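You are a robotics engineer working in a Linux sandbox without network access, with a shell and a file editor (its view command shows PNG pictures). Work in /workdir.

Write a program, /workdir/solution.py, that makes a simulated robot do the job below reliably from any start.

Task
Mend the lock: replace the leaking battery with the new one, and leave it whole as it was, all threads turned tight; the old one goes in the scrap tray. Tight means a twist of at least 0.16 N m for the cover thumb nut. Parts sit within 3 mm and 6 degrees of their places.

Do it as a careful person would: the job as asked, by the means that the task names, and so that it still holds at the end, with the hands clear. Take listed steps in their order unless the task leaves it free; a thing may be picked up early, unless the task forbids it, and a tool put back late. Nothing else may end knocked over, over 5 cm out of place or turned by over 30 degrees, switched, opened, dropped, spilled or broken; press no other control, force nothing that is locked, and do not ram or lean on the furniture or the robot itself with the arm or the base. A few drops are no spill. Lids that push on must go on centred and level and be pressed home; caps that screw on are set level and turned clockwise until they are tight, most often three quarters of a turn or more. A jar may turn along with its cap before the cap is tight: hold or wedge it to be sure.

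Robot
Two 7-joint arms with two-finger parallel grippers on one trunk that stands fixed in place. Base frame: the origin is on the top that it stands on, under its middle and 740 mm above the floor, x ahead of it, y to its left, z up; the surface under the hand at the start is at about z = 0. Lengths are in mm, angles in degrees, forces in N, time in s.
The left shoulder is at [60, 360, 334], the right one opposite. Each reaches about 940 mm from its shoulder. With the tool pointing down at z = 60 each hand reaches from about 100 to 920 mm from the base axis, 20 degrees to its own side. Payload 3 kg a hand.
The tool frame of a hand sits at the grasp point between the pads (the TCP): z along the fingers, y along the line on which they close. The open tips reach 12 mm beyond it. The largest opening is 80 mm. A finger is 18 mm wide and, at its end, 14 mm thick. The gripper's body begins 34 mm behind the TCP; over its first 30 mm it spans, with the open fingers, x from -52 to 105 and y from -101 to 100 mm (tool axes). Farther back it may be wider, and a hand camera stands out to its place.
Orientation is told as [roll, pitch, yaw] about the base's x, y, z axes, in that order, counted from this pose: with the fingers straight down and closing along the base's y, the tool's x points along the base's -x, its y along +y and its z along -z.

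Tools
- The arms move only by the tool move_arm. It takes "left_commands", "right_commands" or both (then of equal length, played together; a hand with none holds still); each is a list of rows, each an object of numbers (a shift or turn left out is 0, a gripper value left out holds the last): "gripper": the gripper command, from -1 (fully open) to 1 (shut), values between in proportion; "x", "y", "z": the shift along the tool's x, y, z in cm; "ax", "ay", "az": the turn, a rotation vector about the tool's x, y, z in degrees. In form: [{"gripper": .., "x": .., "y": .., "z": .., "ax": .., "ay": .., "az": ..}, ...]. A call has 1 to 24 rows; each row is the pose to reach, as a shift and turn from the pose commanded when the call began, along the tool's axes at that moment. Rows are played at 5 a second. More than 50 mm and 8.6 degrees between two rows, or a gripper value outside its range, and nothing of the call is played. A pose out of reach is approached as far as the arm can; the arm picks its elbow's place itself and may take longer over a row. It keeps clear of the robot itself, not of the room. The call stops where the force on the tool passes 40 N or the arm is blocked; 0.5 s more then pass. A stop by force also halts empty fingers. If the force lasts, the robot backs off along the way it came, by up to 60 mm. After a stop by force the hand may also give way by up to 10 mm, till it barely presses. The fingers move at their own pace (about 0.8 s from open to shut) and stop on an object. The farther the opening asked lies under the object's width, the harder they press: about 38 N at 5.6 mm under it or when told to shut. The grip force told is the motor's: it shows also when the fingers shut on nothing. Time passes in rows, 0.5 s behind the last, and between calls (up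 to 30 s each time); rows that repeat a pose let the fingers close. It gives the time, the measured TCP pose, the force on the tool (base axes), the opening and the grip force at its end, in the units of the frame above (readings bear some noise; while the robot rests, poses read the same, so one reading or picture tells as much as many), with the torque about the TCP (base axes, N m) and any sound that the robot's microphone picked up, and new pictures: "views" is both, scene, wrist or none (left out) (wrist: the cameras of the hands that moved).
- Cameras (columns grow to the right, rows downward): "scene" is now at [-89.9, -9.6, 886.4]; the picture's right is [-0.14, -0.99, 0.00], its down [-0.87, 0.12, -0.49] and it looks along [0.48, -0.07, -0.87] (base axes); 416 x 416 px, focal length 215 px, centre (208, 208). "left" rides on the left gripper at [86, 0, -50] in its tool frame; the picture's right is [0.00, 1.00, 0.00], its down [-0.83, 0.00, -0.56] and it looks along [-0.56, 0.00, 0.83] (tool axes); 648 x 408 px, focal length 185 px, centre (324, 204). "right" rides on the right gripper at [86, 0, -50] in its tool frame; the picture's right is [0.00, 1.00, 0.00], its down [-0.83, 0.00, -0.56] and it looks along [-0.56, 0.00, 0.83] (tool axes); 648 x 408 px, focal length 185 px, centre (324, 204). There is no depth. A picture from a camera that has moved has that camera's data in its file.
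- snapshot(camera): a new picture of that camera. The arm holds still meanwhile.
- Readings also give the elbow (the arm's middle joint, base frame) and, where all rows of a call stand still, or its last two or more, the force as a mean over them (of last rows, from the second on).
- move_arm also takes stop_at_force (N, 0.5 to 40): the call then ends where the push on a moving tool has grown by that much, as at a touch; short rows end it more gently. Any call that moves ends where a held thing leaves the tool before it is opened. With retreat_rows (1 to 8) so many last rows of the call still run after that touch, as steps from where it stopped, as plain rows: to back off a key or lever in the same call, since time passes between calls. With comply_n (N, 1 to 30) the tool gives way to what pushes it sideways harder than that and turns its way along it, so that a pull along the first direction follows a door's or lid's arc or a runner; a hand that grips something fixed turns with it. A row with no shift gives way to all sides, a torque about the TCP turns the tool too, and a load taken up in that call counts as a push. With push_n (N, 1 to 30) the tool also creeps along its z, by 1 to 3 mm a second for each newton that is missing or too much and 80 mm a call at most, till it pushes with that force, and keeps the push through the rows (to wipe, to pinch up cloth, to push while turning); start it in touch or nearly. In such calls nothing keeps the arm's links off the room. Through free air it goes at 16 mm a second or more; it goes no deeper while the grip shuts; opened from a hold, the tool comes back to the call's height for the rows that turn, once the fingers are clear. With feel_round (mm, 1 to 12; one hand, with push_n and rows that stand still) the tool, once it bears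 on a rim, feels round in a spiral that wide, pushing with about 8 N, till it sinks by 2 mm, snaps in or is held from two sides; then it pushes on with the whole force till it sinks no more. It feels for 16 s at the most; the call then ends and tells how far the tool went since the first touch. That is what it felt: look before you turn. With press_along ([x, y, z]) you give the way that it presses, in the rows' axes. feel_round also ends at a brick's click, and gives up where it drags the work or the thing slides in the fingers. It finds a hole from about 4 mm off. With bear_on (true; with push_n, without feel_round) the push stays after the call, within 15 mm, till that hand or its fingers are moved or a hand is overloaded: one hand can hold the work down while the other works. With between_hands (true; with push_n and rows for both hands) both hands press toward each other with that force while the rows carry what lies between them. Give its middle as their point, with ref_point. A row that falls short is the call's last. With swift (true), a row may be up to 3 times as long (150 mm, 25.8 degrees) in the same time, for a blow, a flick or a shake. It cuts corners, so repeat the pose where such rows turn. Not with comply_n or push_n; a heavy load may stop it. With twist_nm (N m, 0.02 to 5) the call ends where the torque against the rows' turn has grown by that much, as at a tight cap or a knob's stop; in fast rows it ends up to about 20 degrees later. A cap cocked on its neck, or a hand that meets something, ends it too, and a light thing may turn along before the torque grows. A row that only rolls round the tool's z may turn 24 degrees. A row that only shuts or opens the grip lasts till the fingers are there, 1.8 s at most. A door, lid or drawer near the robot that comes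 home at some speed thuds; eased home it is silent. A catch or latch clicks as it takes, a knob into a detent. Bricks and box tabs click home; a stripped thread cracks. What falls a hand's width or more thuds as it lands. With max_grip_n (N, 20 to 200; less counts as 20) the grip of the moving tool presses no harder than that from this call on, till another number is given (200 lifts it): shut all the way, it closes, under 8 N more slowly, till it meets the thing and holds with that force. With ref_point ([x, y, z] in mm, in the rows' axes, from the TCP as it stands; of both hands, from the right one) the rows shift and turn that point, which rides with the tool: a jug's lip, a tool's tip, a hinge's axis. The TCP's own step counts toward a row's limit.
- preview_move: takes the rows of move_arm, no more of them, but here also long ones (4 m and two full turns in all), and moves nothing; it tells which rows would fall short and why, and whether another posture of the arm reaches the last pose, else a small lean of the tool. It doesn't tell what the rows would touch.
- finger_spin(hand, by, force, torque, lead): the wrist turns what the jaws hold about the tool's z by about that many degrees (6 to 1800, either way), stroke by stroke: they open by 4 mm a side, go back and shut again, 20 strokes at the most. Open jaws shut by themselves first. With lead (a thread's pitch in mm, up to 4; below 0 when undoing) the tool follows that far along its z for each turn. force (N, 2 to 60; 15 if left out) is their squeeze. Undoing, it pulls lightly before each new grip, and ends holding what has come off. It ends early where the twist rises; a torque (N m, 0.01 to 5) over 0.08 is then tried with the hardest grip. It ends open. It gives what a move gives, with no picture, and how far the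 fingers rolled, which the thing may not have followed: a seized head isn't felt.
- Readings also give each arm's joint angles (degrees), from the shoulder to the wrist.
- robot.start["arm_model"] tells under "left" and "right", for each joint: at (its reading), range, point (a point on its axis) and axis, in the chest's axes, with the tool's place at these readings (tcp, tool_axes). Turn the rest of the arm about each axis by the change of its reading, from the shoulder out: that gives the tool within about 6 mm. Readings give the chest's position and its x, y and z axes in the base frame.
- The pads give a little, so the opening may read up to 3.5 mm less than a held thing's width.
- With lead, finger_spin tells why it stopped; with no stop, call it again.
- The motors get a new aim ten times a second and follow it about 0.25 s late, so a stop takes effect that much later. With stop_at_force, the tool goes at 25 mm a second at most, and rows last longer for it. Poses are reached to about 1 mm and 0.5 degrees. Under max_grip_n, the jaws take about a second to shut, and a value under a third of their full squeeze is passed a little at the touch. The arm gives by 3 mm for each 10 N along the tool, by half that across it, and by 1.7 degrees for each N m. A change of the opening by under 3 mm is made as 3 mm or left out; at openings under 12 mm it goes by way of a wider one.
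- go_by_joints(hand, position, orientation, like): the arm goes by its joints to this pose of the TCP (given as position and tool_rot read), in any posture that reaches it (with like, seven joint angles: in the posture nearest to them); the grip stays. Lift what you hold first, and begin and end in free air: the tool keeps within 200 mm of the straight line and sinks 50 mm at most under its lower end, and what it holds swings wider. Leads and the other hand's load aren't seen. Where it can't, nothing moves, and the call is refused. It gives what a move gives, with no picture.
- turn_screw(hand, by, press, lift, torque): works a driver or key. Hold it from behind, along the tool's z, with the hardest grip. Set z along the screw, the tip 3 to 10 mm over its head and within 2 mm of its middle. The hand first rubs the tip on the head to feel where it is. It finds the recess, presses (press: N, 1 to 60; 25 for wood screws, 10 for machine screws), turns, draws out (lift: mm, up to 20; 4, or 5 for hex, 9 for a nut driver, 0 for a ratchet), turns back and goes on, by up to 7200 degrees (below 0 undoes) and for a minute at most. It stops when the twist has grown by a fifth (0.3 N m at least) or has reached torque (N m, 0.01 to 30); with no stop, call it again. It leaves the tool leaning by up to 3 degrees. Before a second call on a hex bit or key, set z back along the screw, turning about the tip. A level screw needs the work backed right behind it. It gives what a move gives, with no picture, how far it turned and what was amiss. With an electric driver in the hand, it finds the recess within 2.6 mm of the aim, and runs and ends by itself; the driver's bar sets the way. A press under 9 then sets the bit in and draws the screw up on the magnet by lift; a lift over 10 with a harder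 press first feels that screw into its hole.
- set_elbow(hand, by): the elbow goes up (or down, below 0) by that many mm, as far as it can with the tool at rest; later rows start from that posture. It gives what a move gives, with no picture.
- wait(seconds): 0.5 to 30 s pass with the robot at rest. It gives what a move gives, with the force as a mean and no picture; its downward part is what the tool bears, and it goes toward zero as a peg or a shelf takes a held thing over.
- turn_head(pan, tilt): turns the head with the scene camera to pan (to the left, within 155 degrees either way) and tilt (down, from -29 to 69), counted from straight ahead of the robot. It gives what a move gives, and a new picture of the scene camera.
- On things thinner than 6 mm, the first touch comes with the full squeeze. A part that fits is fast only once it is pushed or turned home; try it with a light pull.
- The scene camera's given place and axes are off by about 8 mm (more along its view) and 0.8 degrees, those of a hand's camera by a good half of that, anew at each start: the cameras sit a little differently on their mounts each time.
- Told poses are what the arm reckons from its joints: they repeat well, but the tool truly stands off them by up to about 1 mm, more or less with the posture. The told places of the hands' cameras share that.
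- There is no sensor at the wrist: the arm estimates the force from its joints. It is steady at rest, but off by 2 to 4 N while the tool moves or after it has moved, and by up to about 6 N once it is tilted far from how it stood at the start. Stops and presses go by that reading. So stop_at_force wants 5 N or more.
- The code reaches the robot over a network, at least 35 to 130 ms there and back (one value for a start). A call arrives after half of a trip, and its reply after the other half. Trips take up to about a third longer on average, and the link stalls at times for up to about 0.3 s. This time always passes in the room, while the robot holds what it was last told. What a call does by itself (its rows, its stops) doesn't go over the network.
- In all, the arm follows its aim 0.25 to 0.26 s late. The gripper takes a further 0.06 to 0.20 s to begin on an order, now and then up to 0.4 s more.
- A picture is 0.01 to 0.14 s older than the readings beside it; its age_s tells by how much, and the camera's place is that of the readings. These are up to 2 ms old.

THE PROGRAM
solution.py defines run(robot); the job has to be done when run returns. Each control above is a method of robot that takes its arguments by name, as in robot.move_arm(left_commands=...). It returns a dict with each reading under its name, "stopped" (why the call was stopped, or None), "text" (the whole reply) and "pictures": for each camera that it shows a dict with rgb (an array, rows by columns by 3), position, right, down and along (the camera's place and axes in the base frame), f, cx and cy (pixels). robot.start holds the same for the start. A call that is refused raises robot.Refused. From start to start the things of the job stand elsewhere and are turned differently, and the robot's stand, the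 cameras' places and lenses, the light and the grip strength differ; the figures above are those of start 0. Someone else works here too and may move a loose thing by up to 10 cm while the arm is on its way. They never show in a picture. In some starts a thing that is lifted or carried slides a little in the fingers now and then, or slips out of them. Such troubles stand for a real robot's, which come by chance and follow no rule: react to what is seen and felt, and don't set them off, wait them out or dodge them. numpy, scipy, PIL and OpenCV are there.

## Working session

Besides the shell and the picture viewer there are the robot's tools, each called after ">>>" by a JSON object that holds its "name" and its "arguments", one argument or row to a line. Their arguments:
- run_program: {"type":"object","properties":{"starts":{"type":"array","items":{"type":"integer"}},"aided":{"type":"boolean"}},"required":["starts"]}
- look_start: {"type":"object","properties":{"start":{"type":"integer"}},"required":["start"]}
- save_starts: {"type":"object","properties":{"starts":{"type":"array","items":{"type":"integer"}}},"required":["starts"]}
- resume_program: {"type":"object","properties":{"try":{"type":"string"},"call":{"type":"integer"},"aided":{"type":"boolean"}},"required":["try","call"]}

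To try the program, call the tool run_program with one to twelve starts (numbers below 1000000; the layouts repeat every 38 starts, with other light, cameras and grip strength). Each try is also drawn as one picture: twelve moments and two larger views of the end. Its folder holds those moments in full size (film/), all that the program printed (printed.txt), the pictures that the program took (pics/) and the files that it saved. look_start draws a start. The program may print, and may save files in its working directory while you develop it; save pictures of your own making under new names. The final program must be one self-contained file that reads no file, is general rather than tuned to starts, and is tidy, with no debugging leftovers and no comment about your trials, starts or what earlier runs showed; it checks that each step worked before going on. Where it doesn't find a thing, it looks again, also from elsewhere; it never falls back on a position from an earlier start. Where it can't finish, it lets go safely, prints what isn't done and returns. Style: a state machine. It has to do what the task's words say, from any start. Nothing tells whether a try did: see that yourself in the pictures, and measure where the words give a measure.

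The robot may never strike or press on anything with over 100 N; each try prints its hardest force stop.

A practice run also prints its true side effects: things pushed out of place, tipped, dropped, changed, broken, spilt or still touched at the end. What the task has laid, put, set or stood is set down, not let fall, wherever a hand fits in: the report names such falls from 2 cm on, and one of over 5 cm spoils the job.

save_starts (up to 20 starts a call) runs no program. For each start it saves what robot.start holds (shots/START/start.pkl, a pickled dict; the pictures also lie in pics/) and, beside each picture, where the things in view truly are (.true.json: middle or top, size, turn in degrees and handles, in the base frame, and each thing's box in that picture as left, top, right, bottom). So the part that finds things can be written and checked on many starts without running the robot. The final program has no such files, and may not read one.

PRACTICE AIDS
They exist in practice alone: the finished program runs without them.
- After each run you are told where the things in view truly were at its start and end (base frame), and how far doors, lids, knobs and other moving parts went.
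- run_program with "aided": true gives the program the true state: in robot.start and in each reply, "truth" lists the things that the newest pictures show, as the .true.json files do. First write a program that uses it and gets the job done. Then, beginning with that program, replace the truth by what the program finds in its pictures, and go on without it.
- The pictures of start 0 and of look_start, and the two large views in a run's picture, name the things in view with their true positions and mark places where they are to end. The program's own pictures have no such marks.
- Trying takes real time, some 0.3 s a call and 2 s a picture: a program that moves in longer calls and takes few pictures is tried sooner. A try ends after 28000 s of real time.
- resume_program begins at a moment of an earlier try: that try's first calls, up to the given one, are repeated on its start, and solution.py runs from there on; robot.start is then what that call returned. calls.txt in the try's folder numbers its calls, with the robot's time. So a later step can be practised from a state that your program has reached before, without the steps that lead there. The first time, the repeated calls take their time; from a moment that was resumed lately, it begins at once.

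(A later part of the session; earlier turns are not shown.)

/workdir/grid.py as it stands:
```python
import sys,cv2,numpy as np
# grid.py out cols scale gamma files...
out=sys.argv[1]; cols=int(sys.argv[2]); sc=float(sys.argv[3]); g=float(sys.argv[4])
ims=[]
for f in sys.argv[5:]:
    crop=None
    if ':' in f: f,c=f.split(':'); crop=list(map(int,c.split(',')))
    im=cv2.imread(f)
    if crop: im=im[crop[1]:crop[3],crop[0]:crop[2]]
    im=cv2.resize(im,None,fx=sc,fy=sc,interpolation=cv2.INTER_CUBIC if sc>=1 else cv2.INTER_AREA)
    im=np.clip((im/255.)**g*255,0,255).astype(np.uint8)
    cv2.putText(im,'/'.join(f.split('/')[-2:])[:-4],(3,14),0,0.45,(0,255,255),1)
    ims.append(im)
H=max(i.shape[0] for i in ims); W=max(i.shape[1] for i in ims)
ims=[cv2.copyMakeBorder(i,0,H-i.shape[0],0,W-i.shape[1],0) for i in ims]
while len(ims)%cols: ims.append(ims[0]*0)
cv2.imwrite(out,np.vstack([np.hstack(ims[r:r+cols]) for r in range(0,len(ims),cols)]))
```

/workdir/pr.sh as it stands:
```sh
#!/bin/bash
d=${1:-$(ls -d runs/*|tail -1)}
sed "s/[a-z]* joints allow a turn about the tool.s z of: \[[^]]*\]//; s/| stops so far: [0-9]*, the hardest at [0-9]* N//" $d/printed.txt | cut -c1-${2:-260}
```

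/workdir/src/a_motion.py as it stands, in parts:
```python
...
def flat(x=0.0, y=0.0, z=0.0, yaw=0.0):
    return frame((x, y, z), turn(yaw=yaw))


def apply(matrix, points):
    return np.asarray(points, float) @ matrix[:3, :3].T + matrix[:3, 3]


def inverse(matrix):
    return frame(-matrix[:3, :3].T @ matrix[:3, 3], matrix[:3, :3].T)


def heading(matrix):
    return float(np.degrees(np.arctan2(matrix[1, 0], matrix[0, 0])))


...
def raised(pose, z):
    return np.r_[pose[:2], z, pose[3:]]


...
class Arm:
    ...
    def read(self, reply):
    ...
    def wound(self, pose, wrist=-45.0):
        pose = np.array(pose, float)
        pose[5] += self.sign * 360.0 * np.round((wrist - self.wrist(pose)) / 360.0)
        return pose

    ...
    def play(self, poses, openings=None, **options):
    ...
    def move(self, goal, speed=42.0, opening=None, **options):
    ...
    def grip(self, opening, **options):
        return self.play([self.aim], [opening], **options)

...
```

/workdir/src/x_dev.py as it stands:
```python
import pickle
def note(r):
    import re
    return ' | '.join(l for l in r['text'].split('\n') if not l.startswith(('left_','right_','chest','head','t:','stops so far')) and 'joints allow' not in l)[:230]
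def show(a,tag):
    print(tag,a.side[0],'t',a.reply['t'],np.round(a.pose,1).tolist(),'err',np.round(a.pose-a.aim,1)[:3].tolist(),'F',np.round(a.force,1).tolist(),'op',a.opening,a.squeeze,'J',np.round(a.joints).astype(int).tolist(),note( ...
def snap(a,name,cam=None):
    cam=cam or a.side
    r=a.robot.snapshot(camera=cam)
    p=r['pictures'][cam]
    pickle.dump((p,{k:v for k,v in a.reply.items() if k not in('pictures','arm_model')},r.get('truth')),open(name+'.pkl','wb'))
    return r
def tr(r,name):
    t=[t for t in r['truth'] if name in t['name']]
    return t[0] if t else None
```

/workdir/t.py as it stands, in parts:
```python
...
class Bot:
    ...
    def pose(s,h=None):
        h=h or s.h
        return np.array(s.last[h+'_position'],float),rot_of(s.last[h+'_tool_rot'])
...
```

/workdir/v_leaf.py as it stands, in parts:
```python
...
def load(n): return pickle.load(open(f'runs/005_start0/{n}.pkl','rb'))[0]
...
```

```bash
cd /workdir; ./pr.sh runs/013_start0 200 | head -40; cat > topng.py <<'E'
import sys,pickle,cv2
d=sys.argv[1]
for n in sys.argv[2:]:
    p=pickle.load(open(f'{d}/{n}.pkl','rb'))[0]; cv2.imwrite(f'v/{n}.png',p['rgb'][:,:,::-1])
E
python3 topng.py runs/013_start0 cl0 cl1 cl2 cl3 ob0 ob1 ob2 ob3 e0 e1 e2 e3 ob4 cl5 co0 co1 co2 co3; python3 grid.py v/a.png 3 1.0 0.7 v/{cl1,cl2,cl3,ob1,ob2,ob3,e0,e1,e2,cl5,co1,co2}.png
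```

```text
clamp grip l t 380.8 [360.9, -88.3, 66.8, 0.2, 0.2, -102.9] err [0.2, -0.2, -0.2] F [0.2, -0.2, -0.4] op 49.3 37.9 J [90, 30, -31, 127, 31, 30, -68] 
up l t 381.8 [361.1, -88.1, 69.0, 0.2, 0.2, -102.9] err [0.4, -0.0, 0.0] F [0.2, -0.6, -0.8] op 49.3 38.0 J [90, 30, -32, 127, 31, 30, -68] 
up l t 382.6 [360.9, -87.9, 71.3, 0.2, 0.2, -102.9] err [0.2, 0.2, 0.3] F [0.1, -0.2, -0.7] op 49.3 37.4 J [90, 30, -32, 127, 31, 30, -68] 
up l t 383.3 [360.9, -88.0, 74.0, 0.2, 0.2, -102.9] err [0.2, 0.1, 0.0] F [0.6, 0.4, -1.0] op 49.3 38.0 J [91, 29, -32, 128, 30, 31, -68] 
up l t 384.3 [360.6, -87.7, 79.7, 0.1, 0.2, -102.9] err [-0.1, 0.4, -0.3] F [0.5, 0.1, -0.9] op 49.3 38.0 J [91, 29, -33, 128, 29, 31, -67] 
    clamp [-22.7, 0.3, 126.0] [361.0, -88.0, 126.0] -103.0 0 [121.0, 132.0]
clamp down l t 391.3 [470.6, 120.8, 12.4, 0.1, 0.2, -102.9] err [0.6, 0.8, -0.0] F [0.5, 0.5, 1.1] op 49.3 38.6 J [64, 33, -27, 136, 45, 20, -105] stopped in row 3 (left hand): the force on the tool c
    clamp [-251.0, 60.5, 5.0] [471.0, 121.0, 5.0] -103.0 0 [0.0, 10.0]
batt grip l t 400.7 [366.7, -63.0, 56.7, 0.2, 0.2, -103.0] err [0.3, 0.2, -1.3] F [0.8, -0.5, 0.4] op 29.5 37.7 J [89, 30, -31, 130, 33, 28, -72] 
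up l t 401.6 [366.6, -62.8, 58.8, 0.1, 0.2, -103.0] err [0.2, 0.4, -1.2] F [0.7, -0.3, -0.4] op 29.5 38.0 J [89, 30, -31, 130, 33, 28, -72] 
up l t 402.4 [366.5, -62.5, 61.7, 0.1, 0.2, -103.0] err [0.1, 0.7, -1.3] F [0.6, -0.7, -0.8] op 29.5 38.2 J [89, 29, -32, 130, 33, 28, -72] 
up l t 403.4 [366.3, -62.9, 69.6, 0.1, 0.2, -103.0] err [-0.1, 0.3, -0.4] F [0.4, -0.6, -0.8] op 29.5 38.2 J [90, 28, -32, 131, 32, 29, -71] 
    leak [-48.1, -0.4, 121.0] [366.0, -63.0, 121.0] -103.0 0 [113.0, 130.0]
batt in 0 0 l t 409.4 [366.9, -63.5, 56.6, 0.2, 0.2, -102.9] err [0.5, -0.3, 0.0] F [0.9, -0.8, 0.0] op 29.5 38.4 J [88, 30, -30, 130, 32, 27, -72] stopped in row 5 (left hand): the force on the tool 
batt in 1.5 0 l t 414.0 [366.5, -64.3, 63.4, 0.1, 0.2, -103.0] err [0.4, 0.4, 0.0] F [-0.2, -1.2, -0.5] op 29.5 38.3 J [88, 29, -30, 130, 30, 28, -70] stopped in row 5 (left hand): the force on the to
batt in 0 1.5 l t 418.5 [367.6, -63.2, 63.7, 0.1, 0.2, -102.9] err [-0.3, 0.4, 0.0] F [-0.6, -1.0, -0.5] op 29.5 37.8 J [86, 28, -29, 131, 30, 28, -70] stopped in row 5 (left hand): the force on the t
batt in 0 -2.5 l t 423.1 [364.7, -62.6, 63.5, 0.2, 0.2, -103.0] err [0.7, 0.1, 0.0] F [1.3, -1.5, 0.2] op 29.5 37.6 J [86, 28, -28, 131, 28, 27, -69] stopped in row 5 (left hand): the force on the too
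! l t 429.1 [469.9, 20.3, 49.1, -0.1, 0.1, -103.0] err [0.0, 0.0, 0.0] F [-0.2, 2.2, 3.1] op 29.5 37.6 J [72, 32, -29, 128, 33, 28, -86] stopped in row 6 (left hand): the force on the tool passed its 
batt down l t 430.1 [470.1, 20.6, 49.0, -0.3, 0.1, -103.0] err [0.2, 0.3, -0.0] F [1.6, 1.9, 1.3] op 29.5 37.3 J [71, 32, -28, 128, 33, 28, -86] stopped in row 2 (left hand): the force on the tool cha
    leak [-153.6, 83.0, 9.0] [471.0, 21.0, 9.0] -103.0 0 [0.0, 17.0]
batt in l t 462.3 [367.3, -63.9, 54.4, 0.0, 0.4, -103.1] err [0.9, -0.7, -0.6] F [0.5, -0.7, -0.2] op 0.0 26.5 J [86, 30, -28, 130, 30, 27, -70] 
    leak [-153.6, 83.0, 9.0] [471.0, 21.0, 9.0] -103.0 0 [0.0, 17.0]
clamp grip l t 470.8 [470.1, 120.5, 12.7, 0.0, 0.4, -103.0] err [0.1, 0.5, 0.3] F [-0.4, -1.9, 0.4] op 49.3 37.5 J [63, 32, -26, 136, 43, 19, -104] 
clamp in 2 0 l t 478.5 [361.2, -89.5, 80.8, 0.0, 0.4, -103.0] err [1.0, 0.5, 0.0] F [-0.1, -1.3, -0.3] op 49.3 38.3 J [90, 28, -32, 127, 28, 32, -66] stopped in row 3 (left hand): the force on the too
clamp in 1 0 l t 481.3 [361.1, -89.6, 80.9, 0.0, 0.4, -103.0] err [0.7, -0.5, 0.0] F [0.2, -0.3, -0.2] op 49.3 37.4 J [90, 28, -31, 127, 28, 31, -66] stopped in row 3 (left hand): the force on the too
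clamp in 0 1 l t 484.0 [362.0, -88.6, 81.2, 0.0, 0.4, -103.0] err [0.4, -0.3, 0.0] F [-0.1, -0.9, -0.4] op 49.3 37.8 J [89, 28, -31, 127, 28, 31, -66] stopped in row 3 (left hand): the force on the to
clamp in 0 0 l t 487.5 [360.6, -88.6, 63.8, 0.0, 0.4, -103.1] err [-0.1, -0.5, -0.2] F [1.1, -1.2, -0.1] op 49.3 37.6 J [88, 30, -29, 127, 29, 30, -67] 
push15 l t 489.7 [361.1, -89.4, 53.4, 0.0, 0.2, -103.0] err [0.0, 0.0, 0.0] F [-2.5, 0.9, 11.4] op 49.3 37.8 J [86, 32, -28, 127, 30, 28, -68] 
push28 l t 491.8 [361.1, -89.4, 53.4, 0.0, 0.1, -103.0] err [0.0, 0.0, 0.0] F [-6.5, 5.8, 27.4] op 49.3 37.6 J [86, 32, -27, 127, 30, 28, -68] 
    clamp [-21.7, 0.5, 46.0] [361.0, -89.0, 46.0] -103.0 0 [41.0, 51.0]
cover grip l t 501.3 [189.9, -28.5, 20.4, 0.0, 0.2, -103.0] err [-0.1, 1.5, -10.6] F [-0.7, -0.8, -0.7] op 57.9 37.9 J [95, 23, -16, 149, 36, 10, -58] 
cover in 3 0 l t 510.3 [354.8, -111.9, 83.1, 0.0, 0.3, -103.0] err [-0.1, 1.0, 0.0] F [-0.1, -1.3, -2.5] op 57.9 38.1 J [91, 30, -32, 124, 28, 33, -64] stopped in row 11 (left hand): the force on the 
cover in 0 2 l t 516.1 [357.5, -108.3, 72.9, 0.0, 0.4, -102.9] err [-0.0, 2.1, 0.0] F [0.7, -0.7, -2.0] op 57.9 38.5 J [90, 31, -30, 124, 29, 32, -65] stopped in row 15 (left hand): the force on the t
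cover in 1.5 0 l t 521.6 [354.7, -109.8, 82.2, 0.0, 0.3, -103.0] err [-0.6, 1.7, 0.0] F [0.6, -0.9, -2.6] op 57.9 38.0 J [90, 29, -30, 125, 27, 32, -64] stopped in row 13 (left hand): the force on the
cover in 0 0 l t 527.4 [355.0, -108.0, 73.1, 0.0, 0.3, -103.0] err [-0.6, 2.0, 0.0] F [0.0, 0.7, -2.1] op 57.9 37.9 J [89, 30, -29, 125, 28, 32, -64] stopped in row 15 (left hand): the force on the to
    cover [-1.1, 0.2, 55.0] [356.0, -109.0, 55.0] -103.0 0 [37.0, 73.0]
    door lock [-0.1, 0.4, 48.0] [356.0, -110.0, 48.0] -103.0 0 [0.0, 96.0]
[{'name': 'cover thumb nut', 'centre': [472.0, 213.0, 7.0], 'size': [25.0, 25.0, 14.0], 'yaw': -109.0, 'tilt': 0, 'foot_top_z': [0.0, 14.0]}, {'name': 'cover thumb nut', 'centre': [469.0, 261.0, 7.0],
```

View /workdir/v/a.png

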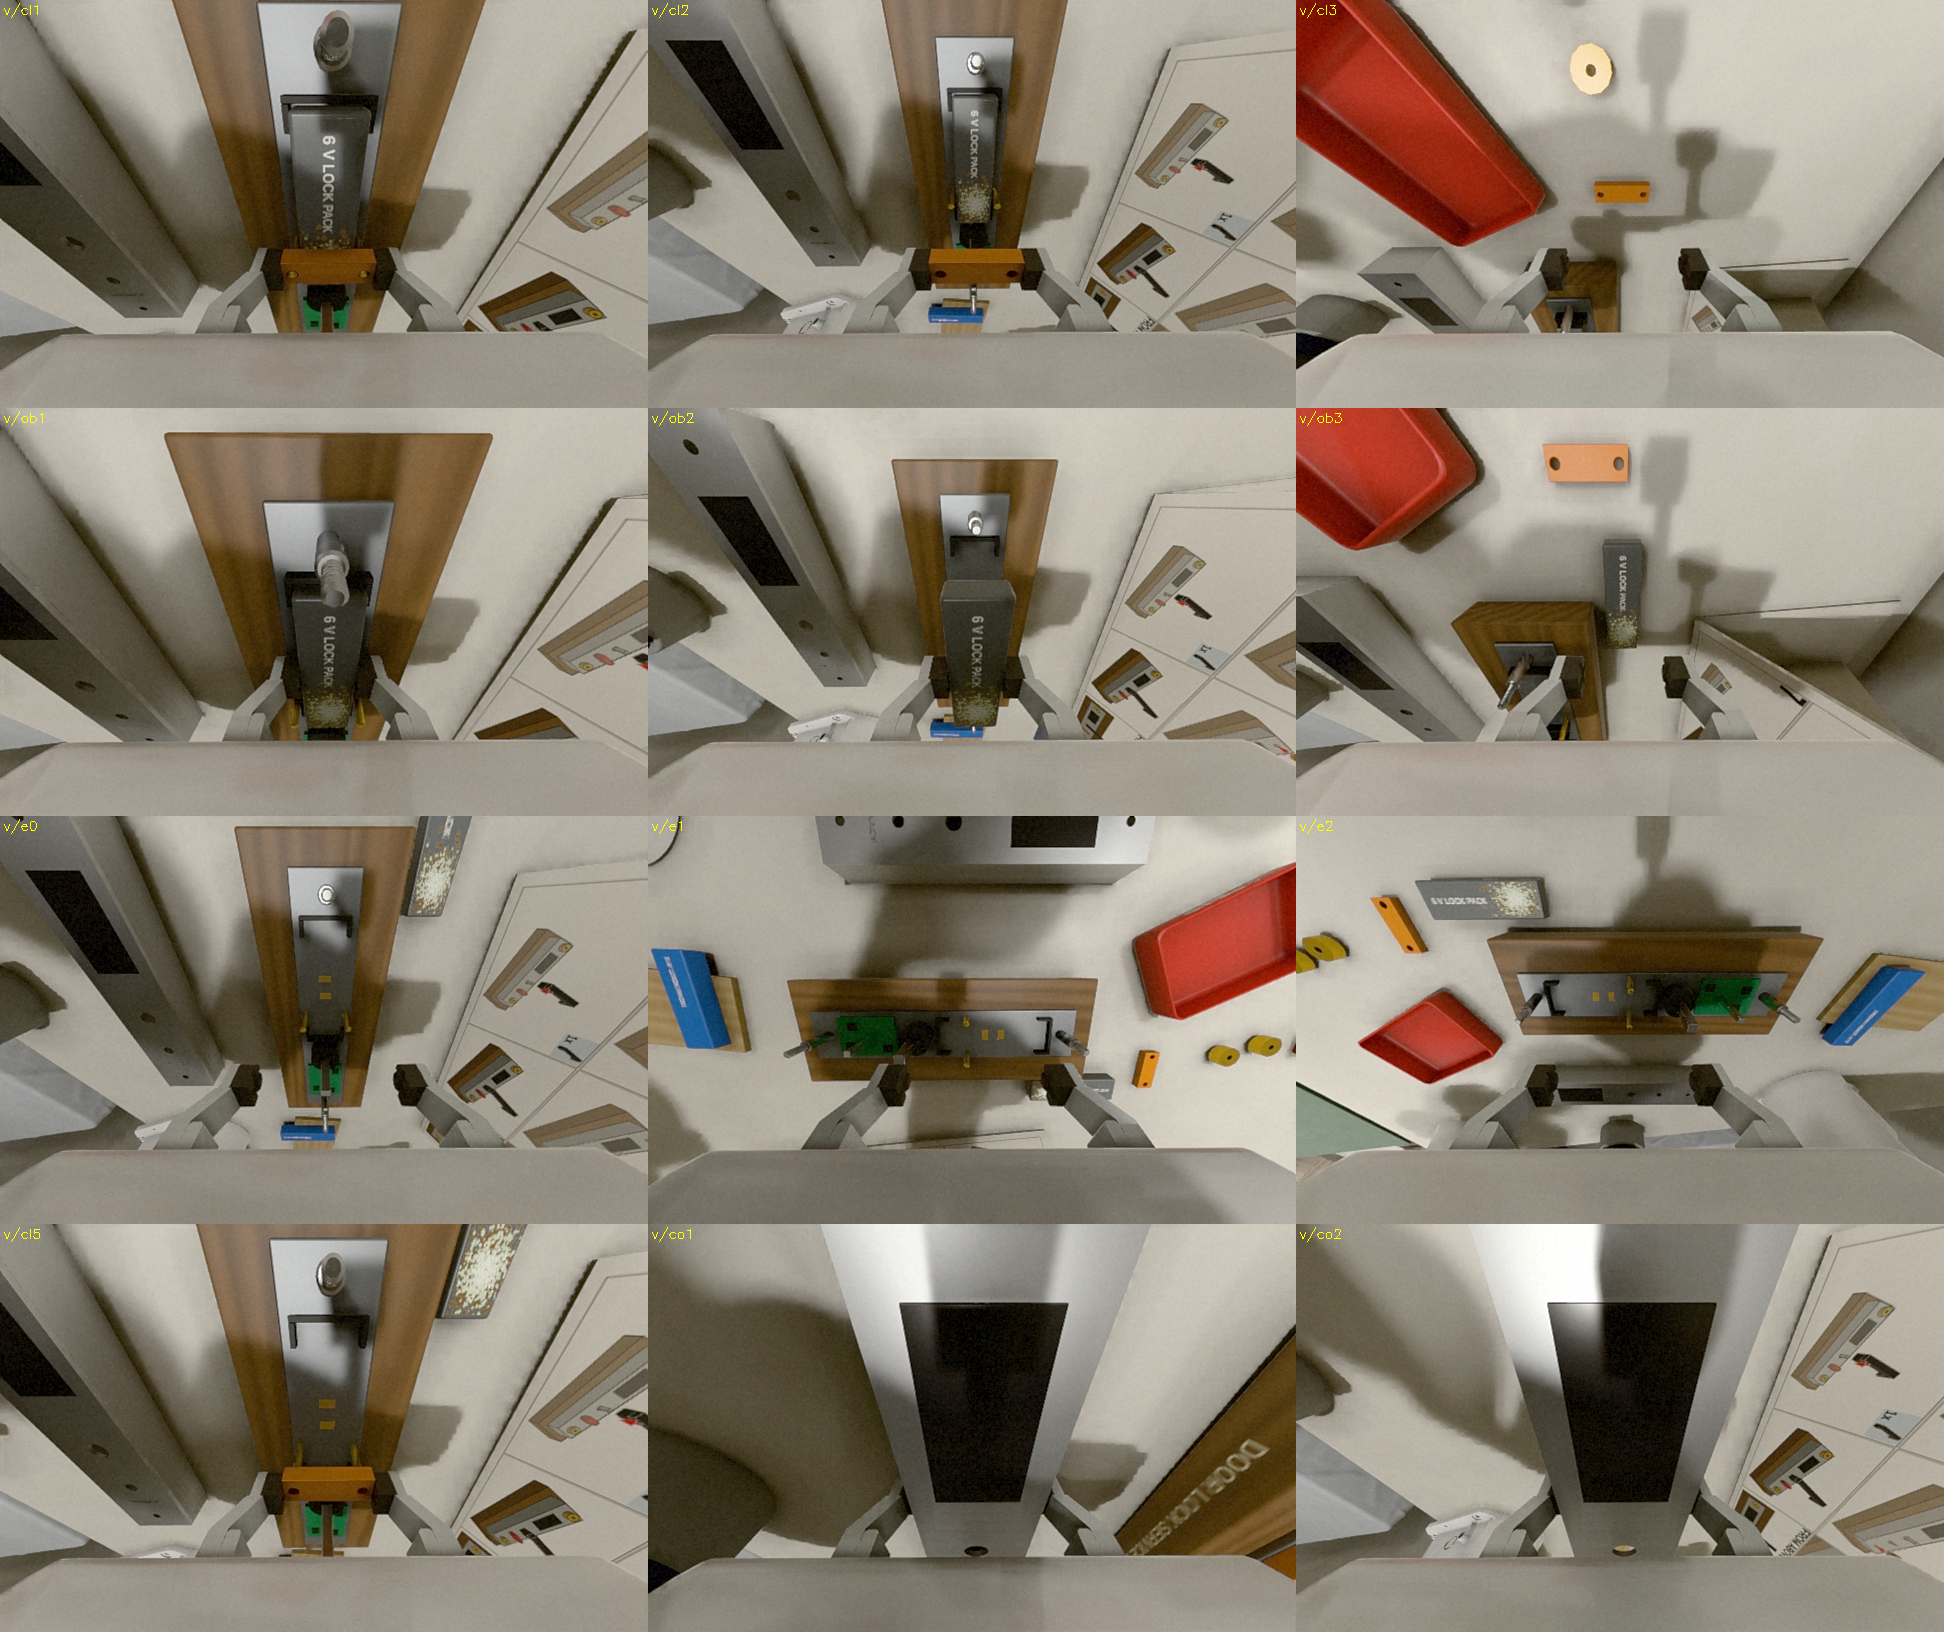

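```bash
cd /workdir; cat > src/e11.py <<'E'
def run(robot):
    r=robot.wait(seconds=0.5)
    A=Arm(robot,'left',r); B=Arm(robot,'right',r)
    L=flat(355.6,-110,0,-103)
    def at(l,w,z,a=-90,pitch=0,F=L): return A.wound(np.r_[apply(F,[l,w,z]),0,pitch,heading(F)+90+a])
    def sh(tag): print(tag,A.reply['t'],np.round(apply(inverse(L),A.pose[:3]),1).tolist(),'e',np.round(A.pose-A.aim,1)[:3].tolist(),'F',np.round(A.force,1).tolist(),'M',A.reply['left_moment'],A.opening,note(A.reply).replace('the force on the tool changed by as much as was asked; the commanded pose now lies on the row\'s line, as far along as the tool got','')[:400])
    def go(p,tag='',**kw):
        ok=A.move(p,**kw)
        if ok and np.linalg.norm((A.pose-A.aim)[:3])>1.5:
            sh('resync'); A.aim=A.pose.copy(); ok=A.move(p,**kw)
        if not ok or 'heard' in A.reply['text']: sh('!'+tag)
        return ok
    def t(r,*ns):
        for n in ns:
            x=tr(r,n)
            if x: print('   ',n,np.round(apply(inverse(L),x['centre']),1).tolist(),x['yaw'],x['tilt'],x['foot_top_z'])
    def feel(n=10,w=3):
        A.play([A.aim]*3,push_n=n,feel_round=w); print(A.reply['t'],np.round(apply(inverse(L),A.pose[:3]),1).tolist(),A.force,[l for l in A.reply['text'].split('\n') if not l.startswith(('left_','right_','chest','head','t:','stops so')) and 'joints allow' not in l])
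    go(raised(A.aim,150)); go(at(-22.5,0,150),opening=66)
    go(at(-22.5,0,67)); A.grip(0)
    for k,(dl,dw) in enumerate(((1.5,0),(0,-1.5),(-2,2))):
        go(raised(A.aim,90)); go(at(-22.5+dl,dw,84)); A.move(at(-22.5+dl,dw,64),speed=3,stop_at_force=7); sh('clamp in %s %s'%(dl,dw))
        if A.pose[2]>70: feel()
        A.read(robot.wait(seconds=0.5)); sh('wait'); t(snap(A,'cl%d'%k),'clamp','door lock')
    go(raised(A.aim,130))
    P=np.r_[470,120,0,0,0,-103.]
    go(raised(P,130)); go(raised(P,20)); A.move(raised(P,8),speed=4,stop_at_force=7); zc=A.aim[2]
    A.grip(66); go(raised(P,130))
    go(at(-48,0,130),opening=46); go(at(-48,0,58)); A.grip(0)
    for k,(dl,dw) in enumerate(((2,0),(0,2),(-2,-2))):
        go(raised(A.aim,90)); go(at(-48+dl,dw,74)); A.move(at(-48+dl,dw,55),speed=3,stop_at_force=7); sh('batt in %s %s'%(dl,dw))
        if A.pose[2]>60: feel()
        t(snap(A,'b%d'%k),'leak','door lock')
    A.grip(46); go(raised(A.aim,130)); t(snap(A,'b5'),'leak','door lock')
    go(raised(P,130),opening=66); go(raised(P,zc)); A.grip(0); go(raised(P,130)); go(at(-22.5,0,130)); go(at(-22.5,0,84))
    A.move(at(-22.5,0,64),speed=3,stop_at_force=7); sh('clamp in')
    if A.pose[2]>70: feel()
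    A.grip(66); go(raised(A.aim,130)); t(snap(A,'cl6'),'clamp')
    C=np.r_[190.5,-31.5,0,0,0,-103.]
    go(raised(C,130),opening=74); snap(A,'co0'); go(raised(C,31)); A.grip(0); snap(A,'co1'); go(raised(C,145)); go(at(0,0,145)); t(snap(A,'co2'),'cover')
    for k,(dl,dw) in enumerate(((0,0),(0,2),(2,0),(-1,-1))):
        if k: go(raised(A.aim,135))
        go(at(dl,dw,135)); go(at(dl,dw,100)); A.move(at(dl,dw,64),speed=5,stop_at_force=8); sh('cover in %s %s'%(dl,dw))
        for i in range(2):
            if A.pose[2]>71: feel()
        t(snap(A,'cv%d'%k),'cover','door lock')
    A.grip(74); go(raised(A.aim,150)); r=snap(A,'co3'); t(r,'cover','door lock')
    for k,(n,l) in enumerate((((472,213),-116),((469,261),116))):
        N=np.r_[n,0,0,0,-103.]
        go(raised(N,150),opening=36); go(raised(N,80)); snap(A,'n%d0'%k); go(raised(N,14)); A.grip(0); snap(A,'n%d1'%k); go(raised(N,150))
        go(at(l,0,150)); go(at(l,k*1.5,105)); snap(A,'n%d2'%k); A.move(at(l,k*1.5,85),speed=3,stop_at_force=6); sh('nut on'); t(snap(A,'n%d3'%k),'nut')
        if A.pose[2]>98.5: feel(8)
        if k==0:
            for i in range(4):
                A.read(robot.finger_spin(hand='left',by=1000,lead=1,torque=0.22)); sh('spin'); A.aim=A.pose.copy()
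                if 'twist' in note(A.reply) or 'tight' in note(A.reply): break
        else:
            for i in range(14):
                s=A.aim.copy(); s[5]=at(l,0,0)[5]
                A.play([s+[0,0,-0.07*j,0,0,-24*j] for j in range(1,6)],twist_nm=0.1); sh('stroke'); st=A.reply['stopped']
                if st: break
                e=A.aim.copy()
                A.play([e,e]+[e+[0,0,0,0,0,24*j] for j in range(1,11)],[34]); A.grip(0); s=A.aim.copy()
                A.play([s+[0,0,-0.07*j,0,0,-24*j] for j in range(1,6)],twist_nm=0.1); sh('stroke')
                if A.reply['stopped']: break
            s=A.aim.copy(); A.play([s+[0,0,0,0,0,-3*j] for j in range(1,21)],twist_nm=0.2); sh('tight')
            A.grip(34)
        go(raised(A.aim,150),opening=36); r=snap(A,'n%d4'%k); print([x for x in r['truth'] if 'nut' in x['name']]); t(r,'door lock')
        go(at(l,0,150))
E
cat src/a_motion.py src/x_dev.py src/e11.py > solution.py; sed -i 's/\[:230\]/[:500]/' solution.py
```

```text
(no output)
```

>>> {"name": "resume_program", "arguments": {
  "try": "010_start0",
  "call": 133,
  "aided": true
}}

```text
start 0: the program ran to its end; ended at 725 s after 133 calls; force stops 0; side effects: none; picture: runs/014_start0/film.png
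truly, at the start (base frame, mm): door lock middle [356.0, -110.0, 48.0], turned -103.0 degrees; new battery middle [264.0, -368.0, 17.0], turned -15.0 degrees; lock cover middle [356.0, -110.0, 55.0], turned -103.0 degrees; door lever middle [401.0, -147.0, 95.0], turned -103.0 degrees; lock scrap top [338.0, 192.0, 4.0], turned -77.0 degrees; leaflet middle [605.0, -238.0, 133.0], turned -97.0 degrees; parts board middle [265.0, -415.0, 4.0], turned -110.0 degrees; scrap tray middle [338.0, 192.0, 15.0], turned -77.0 degrees
truly, at the end (base frame, mm): door lock middle [354.0, -109.0, 48.0], turned -102.0 degrees; new battery middle [264.0, -368.0, 17.0], turned -15.0 degrees; lock cover middle [353.0, -108.0, 55.0], turned -102.0 degrees; cover thumb nut middle [379.0, 4.0, 80.0], turned -134.0 degrees; cover thumb nut middle [329.0, -222.0, 85.0], turned -100.0 degrees; thumb turn middle [480.0, 318.0, 11.0], turned -103.0 degrees; lock scrap top [338.0, 192.0, 4.0], turned -77.0 degrees; parts board middle [265.0, -415.0, 4.0], turned -110.0 degrees; leaflet middle [605.0, -238.0, 133.0], turned -97.0 degrees; scrap tray middle [338.0, 192.0, 15.0], turned -77.0 degrees
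oor lock [-0.1, 0.4, 48.0] -103.0 0 [0.0, 96.0]
cover in -1 -1 512.7 [-0.8, -0.7, 67.5] e [0.2, -0.3, 0.0] F [0.2, -1.3, -1.3] M [-0.02, -0.08, 0.08] 57.9 stopped in row 8 (left hand): 
    cover [-0.8, -0.8, 55.0] -103.0 0 [37.0, 73.0]
    door lock [-0.1, 0.4, 48.0] -103.0 0 [0.0, 96.0]
    cover [-0.8, -0.8, 55.0] -103.0 0 [37.0, 73.0]
    door lock [-0.1, 0.4, 48.0] -103.0 0 [0.0, 96.0]
nut on 530.6 [-115.9, -0.2, 92.5] e [-0.2, -0.0, 0.0] F [-0.9, -0.5, 0.6] M [0.07, -0.04, 0.22] 24.0 stopped in row 6 (left hand): 
    nut [-116.0, 0.3, 86.0] -109.0 0 [79.0, 93.0]
spin 594.1 [-116.4, -1.4, 90.8] e [-1.3, 0.7, -1.7] F [1.4, -0.9, 1.3] M [0.0, 0.17, 0.09] 37.8 fingers rolled: 1000.0 | strokes: 7
spin 655.8 [-117.3, -2.8, 89.5] e [-1.1, 1.2, -1.3] F [0.7, -1.8, 0.3] M [0.06, 0.01, 0.11] 37.8 fingers rolled: 970.0 | strokes: 6
spin 688.2 [-116.4, -3.3, 89.1] e [-0.7, -0.7, -0.4] F [0.9, -0.1, 0.1] M [-0.16, -0.05, 0.05] 35.9 fingers rolled: 184.0 | strokes: 4 | stopped: the twist at the wrist rose to the torque asked for
[{'name': 'cover thumb nut', 'centre': [379.0, 4.0, 80.0], 'size': [25.0, 25.0, 14.0], 'yaw': -134.0, 'tilt': 0, 'foot_top_z': [73.0, 87.0]}]
    door lock [-0.8, -0.8, 48.0] -102.0 0 [0.0, 96.0]
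nut on 706.8 [115.4, 1.4, 100.2] e [0.0, 0.6, 0.0] F [0.3, 0.7, 0.6] M [-0.12, 0.16, 0.23] 24.0 stopped in row 4 (left hand): 
    nut [116.6, 1.7, 93.0] 72.0 0 [86.0, 100.0]
711.0 [114.2, 0.1, 93.0] [-0.49  1.07  6.19] ['the left tool went since the first touch: [-1.0, 1.7, -7.0]', 'stopped in row 3 (left hand): it sank and bears again, or is held from two sides; the commanded pose is now the measured one']
stroke 712.6 [115.4, 0.4, 92.6] e [0.0, -1.2, -0.1] F [0.0, -4.1, -1.9] M [-0.23, 0.05, 0.06] 23.8 
stroke 718.6 [115.2, 0.4, 92.9] e [0.0, 0.0, 0.0] F [0.9, -1.2, -1.0] M [0.07, 0.13, -0.04] 22.4 stopped in row 4 (left hand): the torque grew by the amount asked; the commanded pose is now the measured one
tight 719.6 [115.2, 0.4, 92.9] e [0.0, 0.0, 0.0] F [0.5, -1.4, -1.2] M [-0.05, -0.06, 0.07] 22.4 stopped in row 3 (left hand): the torque grew by the amount asked; the commanded pose is now the measured one
[{'name': 'cover thumb nut', 'centre': [379.0, 4.0, 80.0], 'size': [25.0, 25.0, 14.0], 'yaw': -134.0, 'tilt': 0, 'foot_top_z': [73.0, 87.0]}, {'name': 'cover thumb nut', 'centre': [329.0, -222.0, 85.0], 'size': [25.0, 25.0, 14.0], 'yaw': -100.0, 'tilt': 0, 'foot_top_z': [78.0, 92.0]}]
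    door lock [-0.6, -1.8, 48.0] -102.0 0 [0.0, 96.0]
```

```bash
cd /workdir; ./pr.sh runs/014_start0 330 | head -50
```

```text
clamp in 1.5 0 384.2 [-21.4, -0.0, 78.3] e [0.1, 0.4, 0.0] F [0.4, 0.4, 1.2] M [-0.08, 0.11, 0.06] 49.3 stopped in row 4 (left hand): 
387.3 [-22.4, -0.3, 67.6] [-0.45  2.65  6.1 ] ['the left tool went since the first touch: [-0.3, 1.0, -10.6]', 'stopped in row 3 (left hand): it sank and bears again, or is held from two sides; the commanded pose is now the measured one']
wait 388.4 [-22.4, -0.3, 67.6] e [0.0, 0.0, 0.0] F [-0.7, -0.1, 1.2] M [0.02, 0.01, 0.16] 49.3 
    clamp [-21.5, -0.4, 63.0] -103.0 0 [58.0, 68.0]
    door lock [-0.1, 0.4, 48.0] -103.0 0 [0.0, 96.0]
clamp in 0 -1.5 392.0 [-22.5, -0.5, 77.4] e [1.0, -0.3, 0.0] F [1.1, 0.6, -0.6] M [-0.21, 0.17, 0.18] 49.3 stopped in row 5 (left hand): 
397.8 [-22.8, 0.5, 67.5] [1.06 1.15 6.11] ['the left tool went since the first touch: [1.2, -0.1, 0.1]', 'stopped in row 3 (left hand): it sank and bears again, or is held from two sides; the commanded pose is now the measured one']
wait 398.8 [-22.8, 0.5, 67.5] e [0.0, 0.0, 0.0] F [-0.7, -0.2, -0.1] M [0.04, 0.14, 0.13] 49.3 
    clamp [-21.7, 0.5, 63.0] -103.0 0 [58.0, 68.0]
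    door lock [-0.1, 0.4, 48.0] -103.0 0 [0.0, 96.0]
clamp in -2 2 402.5 [-24.5, 3.0, 78.6] e [0.9, -0.2, 0.0] F [1.1, -0.5, 0.7] M [-0.08, 0.05, 0.0] 49.3 stopped in row 4 (left hand): 
408.1 [-23.6, 0.6, 67.6] [ 0.13 -0.31  7.03] ['the left tool went since the first touch: [-2.5, -0.1, -11.0]', 'stopped in row 3 (left hand): it sank and bears again, or is held from two sides; the commanded pose is now the measured one']
wait 409.2 [-23.6, 0.6, 67.7] e [0.0, 0.0, 0.1] F [1.2, -1.2, 0.5] M [-0.12, 0.26, 0.23] 49.3 
    clamp [-22.7, 0.3, 63.0] -103.0 0 [58.0, 68.0]
    door lock [-0.1, 0.4, 48.0] -103.0 0 [0.0, 96.0]
batt in 2 0 428.7 [-46.4, 0.5, 65.8] e [0.6, 0.3, 0.0] F [0.2, -0.3, -0.5] M [-0.27, 0.11, -0.01] 29.5 stopped in row 5 (left hand): 
431.6 [-47.5, -0.4, 58.4] [0.23 1.81 5.7 ] ['the left tool went since the first touch: [-0.9, 1.1, -6.5]', 'stopped in row 3 (left hand): it sank and bears again, or is held from two sides; the commanded pose is now the measured one']
    leak [-47.2, -0.2, 50.0] -103.0 0 [41.0, 58.0]
    door lock [-0.1, 0.4, 48.0] -103.0 0 [0.0, 96.0]
batt in 0 2 435.6 [-47.2, 0.8, 64.7] e [-1.3, -0.5, 0.0] F [-0.7, -1.9, -0.4] M [-0.05, 0.02, 0.18] 29.5 stopped in row 6 (left hand): 
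438.1 [-47.5, 0.7, 58.4] [-1.55 -0.05  4.81] ['the left tool went since the first touch: [-0.5, 0.1, -6.5]', 'stopped in row 3 (left hand): it sank and bears again, or is held from two sides; the commanded pose is now the measured one']
    leak [-47.4, 0.8, 50.0] -103.0 0 [41.0, 58.0]
    door lock [-0.1, 0.4, 48.0] -103.0 0 [0.0, 96.0]
batt in -2 -2 442.2 [-50.1, -1.8, 65.3] e [0.2, 0.0, 0.0] F [1.2, -1.0, 0.8] M [-0.03, 0.08, 0.3] 29.5 stopped in row 6 (left hand): 
445.3 [-48.8, -0.7, 58.3] [ 1.04 -1.84  6.34] ['the left tool went since the first touch: [0.4, -0.6, -6.4]', 'stopped in row 3 (left hand): it sank and bears again, or is held from two sides; the commanded pose is now the measured one']
    leak [-49.1, -0.7, 50.0] -103.0 0 [41.0, 58.0]
    door lock [-0.1, 0.4, 48.0] -103.0 0 [0.0, 96.0]
    leak [-49.1, -0.7, 50.0] -103.0 0 [41.0, 58.0]
    door lock [-0.1, 0.4, 48.0] -103.0 0 [0.0, 96.0]
clamp in 461.1 [-23.0, 0.3, 70.8] e [0.4, 0.4, 0.0] F [-0.1, -0.6, -0.3] M [0.0, -0.09, 0.18] 49.3 stopped in row 7 (left hand): 
466.9 [-24.1, 0.2, 71.0] [-0.41 -1.04  7.35] ['the left tool went since the first touch: [0.0, 1.3, 0.1]', 'stopped in row 3 (left hand): it sank and bears again, or is held from two sides; the commanded pose is now the measured one']
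    clamp [-22.7, 0.3, 63.0] -103.0 0 [58.0, 68.0]
    cover [-1.1, 0.2, 132.0] -103.0 0 [114.0, 150.0]
cover in 0 0 484.2 [0.1, -0.3, 67.8] e [-0.3, 0.0, 0.0] F [0.3, -1.5, -2.9] M [0.01, 0.1, 0.0] 57.9 stopped in row 8 (left hand): 
    cover [-0.1, 0.4, 55.0] -103.0 0 [37.0, 73.0]
    door lock [-0.1, 0.4, 48.0] -103.0 0 [0.0, 96.0]
cover in 0 2 489.2 [-0.1, 1.9, 96.4] e [-0.0, 0.1, 0.0] F [-0.1, -1.1, -0.4] M [-0.17, 0.01, 0.18] 57.9 stopped in row 3 (left hand): 
496.6 [0.7, -0.2, 67.6] [-0.2  -0.4   3.17] ['the left tool went since the first touch: [-2.0, -0.1, -27.9]', 'stopped in row 3 (left hand): it sank and bears again, or is held from two sides; the commanded pose is now the measured one']
    cover [0.9, 0.6, 55.0] -103.0 0 [37.0, 73.0]
    door lock [-0.1, 0.4, 48.0] -103.0 0 [0.0, 96.0]
cover in 2 0 502.0 [2.6, 0.9, 83.9] e [0.7, -0.8, 0.0] F [0.8, -1.1, -3.5] M [-0.04, 0.02, 0.16] 57.9 stopped in row 6 (left hand): 
506.6 [0.2, 0.5, 67.6] [ 0.3 -0.3  3.1] ['the left tool went since the first touch: [-0.2, 2.4, -16.1]', 'stopped in row 3 (left hand): it sank and bears again, or is held from two sides; the commanded pose is now the measured one']
    cover [-0.1, 0.4, 55.0] -103.0 0 [37.0, 73.0]
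    door lock [-0.1, 0.4, 48.0] -103.0 0 [0.0, 96.0]
cover in -1 -1 512.7 [-0.8, -0.7, 67.5] e [0.2, -0.3, 0.0] F [0.2, -1.3, -1.3] M [-0.02, -0.08, 0.08] 57.9 stopped in row 8 (left hand): 
    cover [-0.8, -0.8, 55.0] -103.0 0 [37.0, 73.0]
    door lock [-0.1, 0.4, 48.0] -103.0 0 [0.0, 96.0]
    cover [-0.8, -0.8, 55.0] -103.0 0 [37.0, 73.0]
    door lock [-0.1, 0.4, 48.0] -103.0 0 [0.0, 96.0]
nut on 530.6 [-115.9, -0.2, 92.5] e [-0.2, -0.0, 0.0] F [-0.9, -0.5, 0.6] M [0.07, -0.04, 0.22] 24.0 stopped in row 6 (left hand): 
```

```bash
cd /workdir; cat > src/e12.py <<'E'
def run(robot):
    A=Arm(robot,'left',robot.start); B=Arm(robot,'right',robot.start)
    T0={t['name']:t for t in robot.start['truth']}
    def lockof(t): return flat(t['centre'][0],t['centre'][1],0,t['yaw'])
    L=lockof(T0['door lock'])
    def at(l,w,z,a=-90,pitch=0,F=L): return A.wound(np.r_[apply(F,[l,w,z]),0,pitch,heading(F)+90+a])
    out=open('log.txt','w')
    def nut():
        r=robot.snapshot(camera='left'); n=[t for t in r['truth'] if 'nut' in t['name']]
        n.sort(key=lambda t:np.linalg.norm(np.array(t['centre'])-A.pose[:3])); return n[0]['yaw'],n[0]['centre'],(tr(r,'door lock') or {}).get('yaw')
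    A.move(raised(at(-116,0,0),220)); A.move(at(-116,0,110),opening=36); s=A.aim.copy()
    def steps(angles,tag):
        m=[]
        for a in angles:
            A.play([s+[0,0,0,0,0,a]]); m.append('%d:%.2f'%(a,A.reply['left_moment'][2])+('' if abs(A.pose[5]-s[5]-a)<1 else '(%.0f)'%(A.pose[5]-s[5]))+('' if A.opening>30 else '/%.1f'%A.opening)+note(A.reply)[:60])
        print(tag,' '.join(m),nut(),file=out,flush=True)
    steps([3,6,9,12,15,12,9,6,3,0,24,48,24,0],'free')
    A.move(at(-116,0,87)); A.grip(0); s=A.aim.copy(); print('grip',A.squeeze,A.opening,A.reply['left_moment'],nut(),file=out)
    steps(range(2,22,2),'undo'); steps([40,60],'undo'); steps(range(56,18,-4),'do'); steps(range(18,-2,-2),'do')
    for k in range(6): steps(range(-2-20*k,-22-20*k,-2),'over')
    A.grip(36); A.move(at(-116,0,150))
E
cat src/a_motion.py src/x_dev.py src/e12.py > solution.py
```

```text
(no output)
```

>>> {"name": "run_program", "arguments": {
  "starts": [0,4,6],
  "aided": true
}}

```text
start 0: the program ran to its end; ended at 97 s after 124 calls; force stops 0; side effects: none; picture: runs/015_start0/film.png
truly, at the start (base frame, mm): door lock middle [356.0, -110.0, 48.0], turned -103.0 degrees; new battery middle [264.0, -368.0, 17.0], turned -15.0 degrees; lock cover middle [356.0, -110.0, 55.0], turned -103.0 degrees; door lever middle [401.0, -147.0, 95.0], turned -103.0 degrees; lock scrap top [338.0, 192.0, 4.0], turned -77.0 degrees; leaflet middle [605.0, -238.0, 133.0], turned -97.0 degrees; parts board middle [265.0, -415.0, 4.0], turned -110.0 degrees; scrap tray middle [338.0, 192.0, 15.0], turned -77.0 degrees
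truly, at the end (base frame, mm): door lock middle [356.0, -110.0, 48.0], turned -103.0 degrees; new battery middle [264.0, -368.0, 17.0], turned -15.0 degrees; lock cover middle [356.0, -110.0, 55.0], turned -103.0 degrees; cover thumb nut middle [382.0, 3.0, 80.0], turned -143.0 degrees; door lever middle [401.0, -147.0, 95.0], turned -103.0 degrees; lock scrap top [338.0, 192.0, 4.0], turned -77.0 degrees; leaflet middle [605.0, -238.0, 133.0], turned -97.0 degrees; scrap tray middle [338.0, 192.0, 15.0], turned -77.0 degrees; parts board middle [265.0, -415.0, 4.0], turned -110.0 degrees

start 4: the program ran to its end; ended at 94 s after 124 calls; force stops 0; side effects: none; picture: runs/015_start4/film.png
truly, at the start (base frame, mm): door lock middle [296.0, -113.0, 48.0], turned -92.0 degrees; new battery middle [267.0, -433.0, 17.0], turned 4.0 degrees; lock cover middle [296.0, -113.0, 55.0], turned -92.0 degrees; door lever middle [347.0, -141.0, 95.0], turned -92.0 degrees; lock scrap top [307.0, 170.0, 4.0], turned -98.0 degrees; leaflet middle [572.0, -121.0, 133.0], turned -93.0 degrees; parts board middle [281.0, -387.0, 4.0], turned -79.0 degrees; scrap tray middle [307.0, 170.0, 15.0], turned -98.0 degrees
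truly, at the end (base frame, mm): door lock middle [296.0, -113.0, 48.0], turned -92.0 degrees; new battery middle [267.0, -433.0, 17.0], turned 4.0 degrees; lock cover middle [296.0, -113.0, 55.0], turned -92.0 degrees; cover thumb nut middle [300.0, 3.0, 80.0], turned -135.0 degrees; door lever middle [347.0, -141.0, 95.0], turned -92.0 degrees; lock scrap top [307.0, 170.0, 4.0], turned -98.0 degrees; scrap tray middle [307.0, 170.0, 15.0], turned -98.0 degrees; leaflet middle [572.0, -121.0, 133.0], turned -93.0 degrees; parts board middle [281.0, -387.0, 4.0], turned -79.0 degrees

start 6: the program ran to its end; ended at 93 s after 124 calls; force stops 0; side effects: none; picture: runs/015_start6/film.png
truly, at the start (base frame, mm): door lock middle [289.0, -100.0, 48.0], turned -39.0 degrees; new battery middle [314.0, -455.0, 13.0], turned 155.0 degrees; lock cover middle [289.0, -100.0, 55.0], turned -39.0 degrees; cover thumb nut middle [379.0, -173.0, 80.0], turned -39.0 degrees; thumb turn middle [343.0, -144.0, 85.0], turned -39.0 degrees; door lever middle [341.0, -76.0, 95.0], turned -39.0 degrees; lock scrap top [310.0, 178.0, 4.0], turned -117.0 degrees; leaflet middle [582.0, -110.0, 133.0], turned -87.0 degrees; parts board middle [341.0, -372.0, 4.0], turned -115.0 degrees; scrap tray middle [310.0, 178.0, 15.0], turned -117.0 degrees
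truly, at the end (base frame, mm): door lock middle [289.0, -100.0, 48.0], turned -39.0 degrees; new battery middle [314.0, -455.0, 13.0], turned 155.0 degrees; lock cover middle [289.0, -100.0, 55.0], turned -39.0 degrees; cover thumb nut middle [199.0, -26.0, 80.0], turned -77.0 degrees; cover thumb nut middle [379.0, -173.0, 80.0], turned -39.0 degrees; thumb turn middle [343.0, -144.0, 85.0], turned -39.0 degrees; door lever middle [341.0, -76.0, 95.0], turned -39.0 degrees; scrap tray middle [310.0, 178.0, 15.0], turned -117.0 degrees; leaflet middle [582.0, -110.0, 133.0], turned -87.0 degrees; parts board middle [341.0, -372.0, 4.0], turned -115.0 degrees
```

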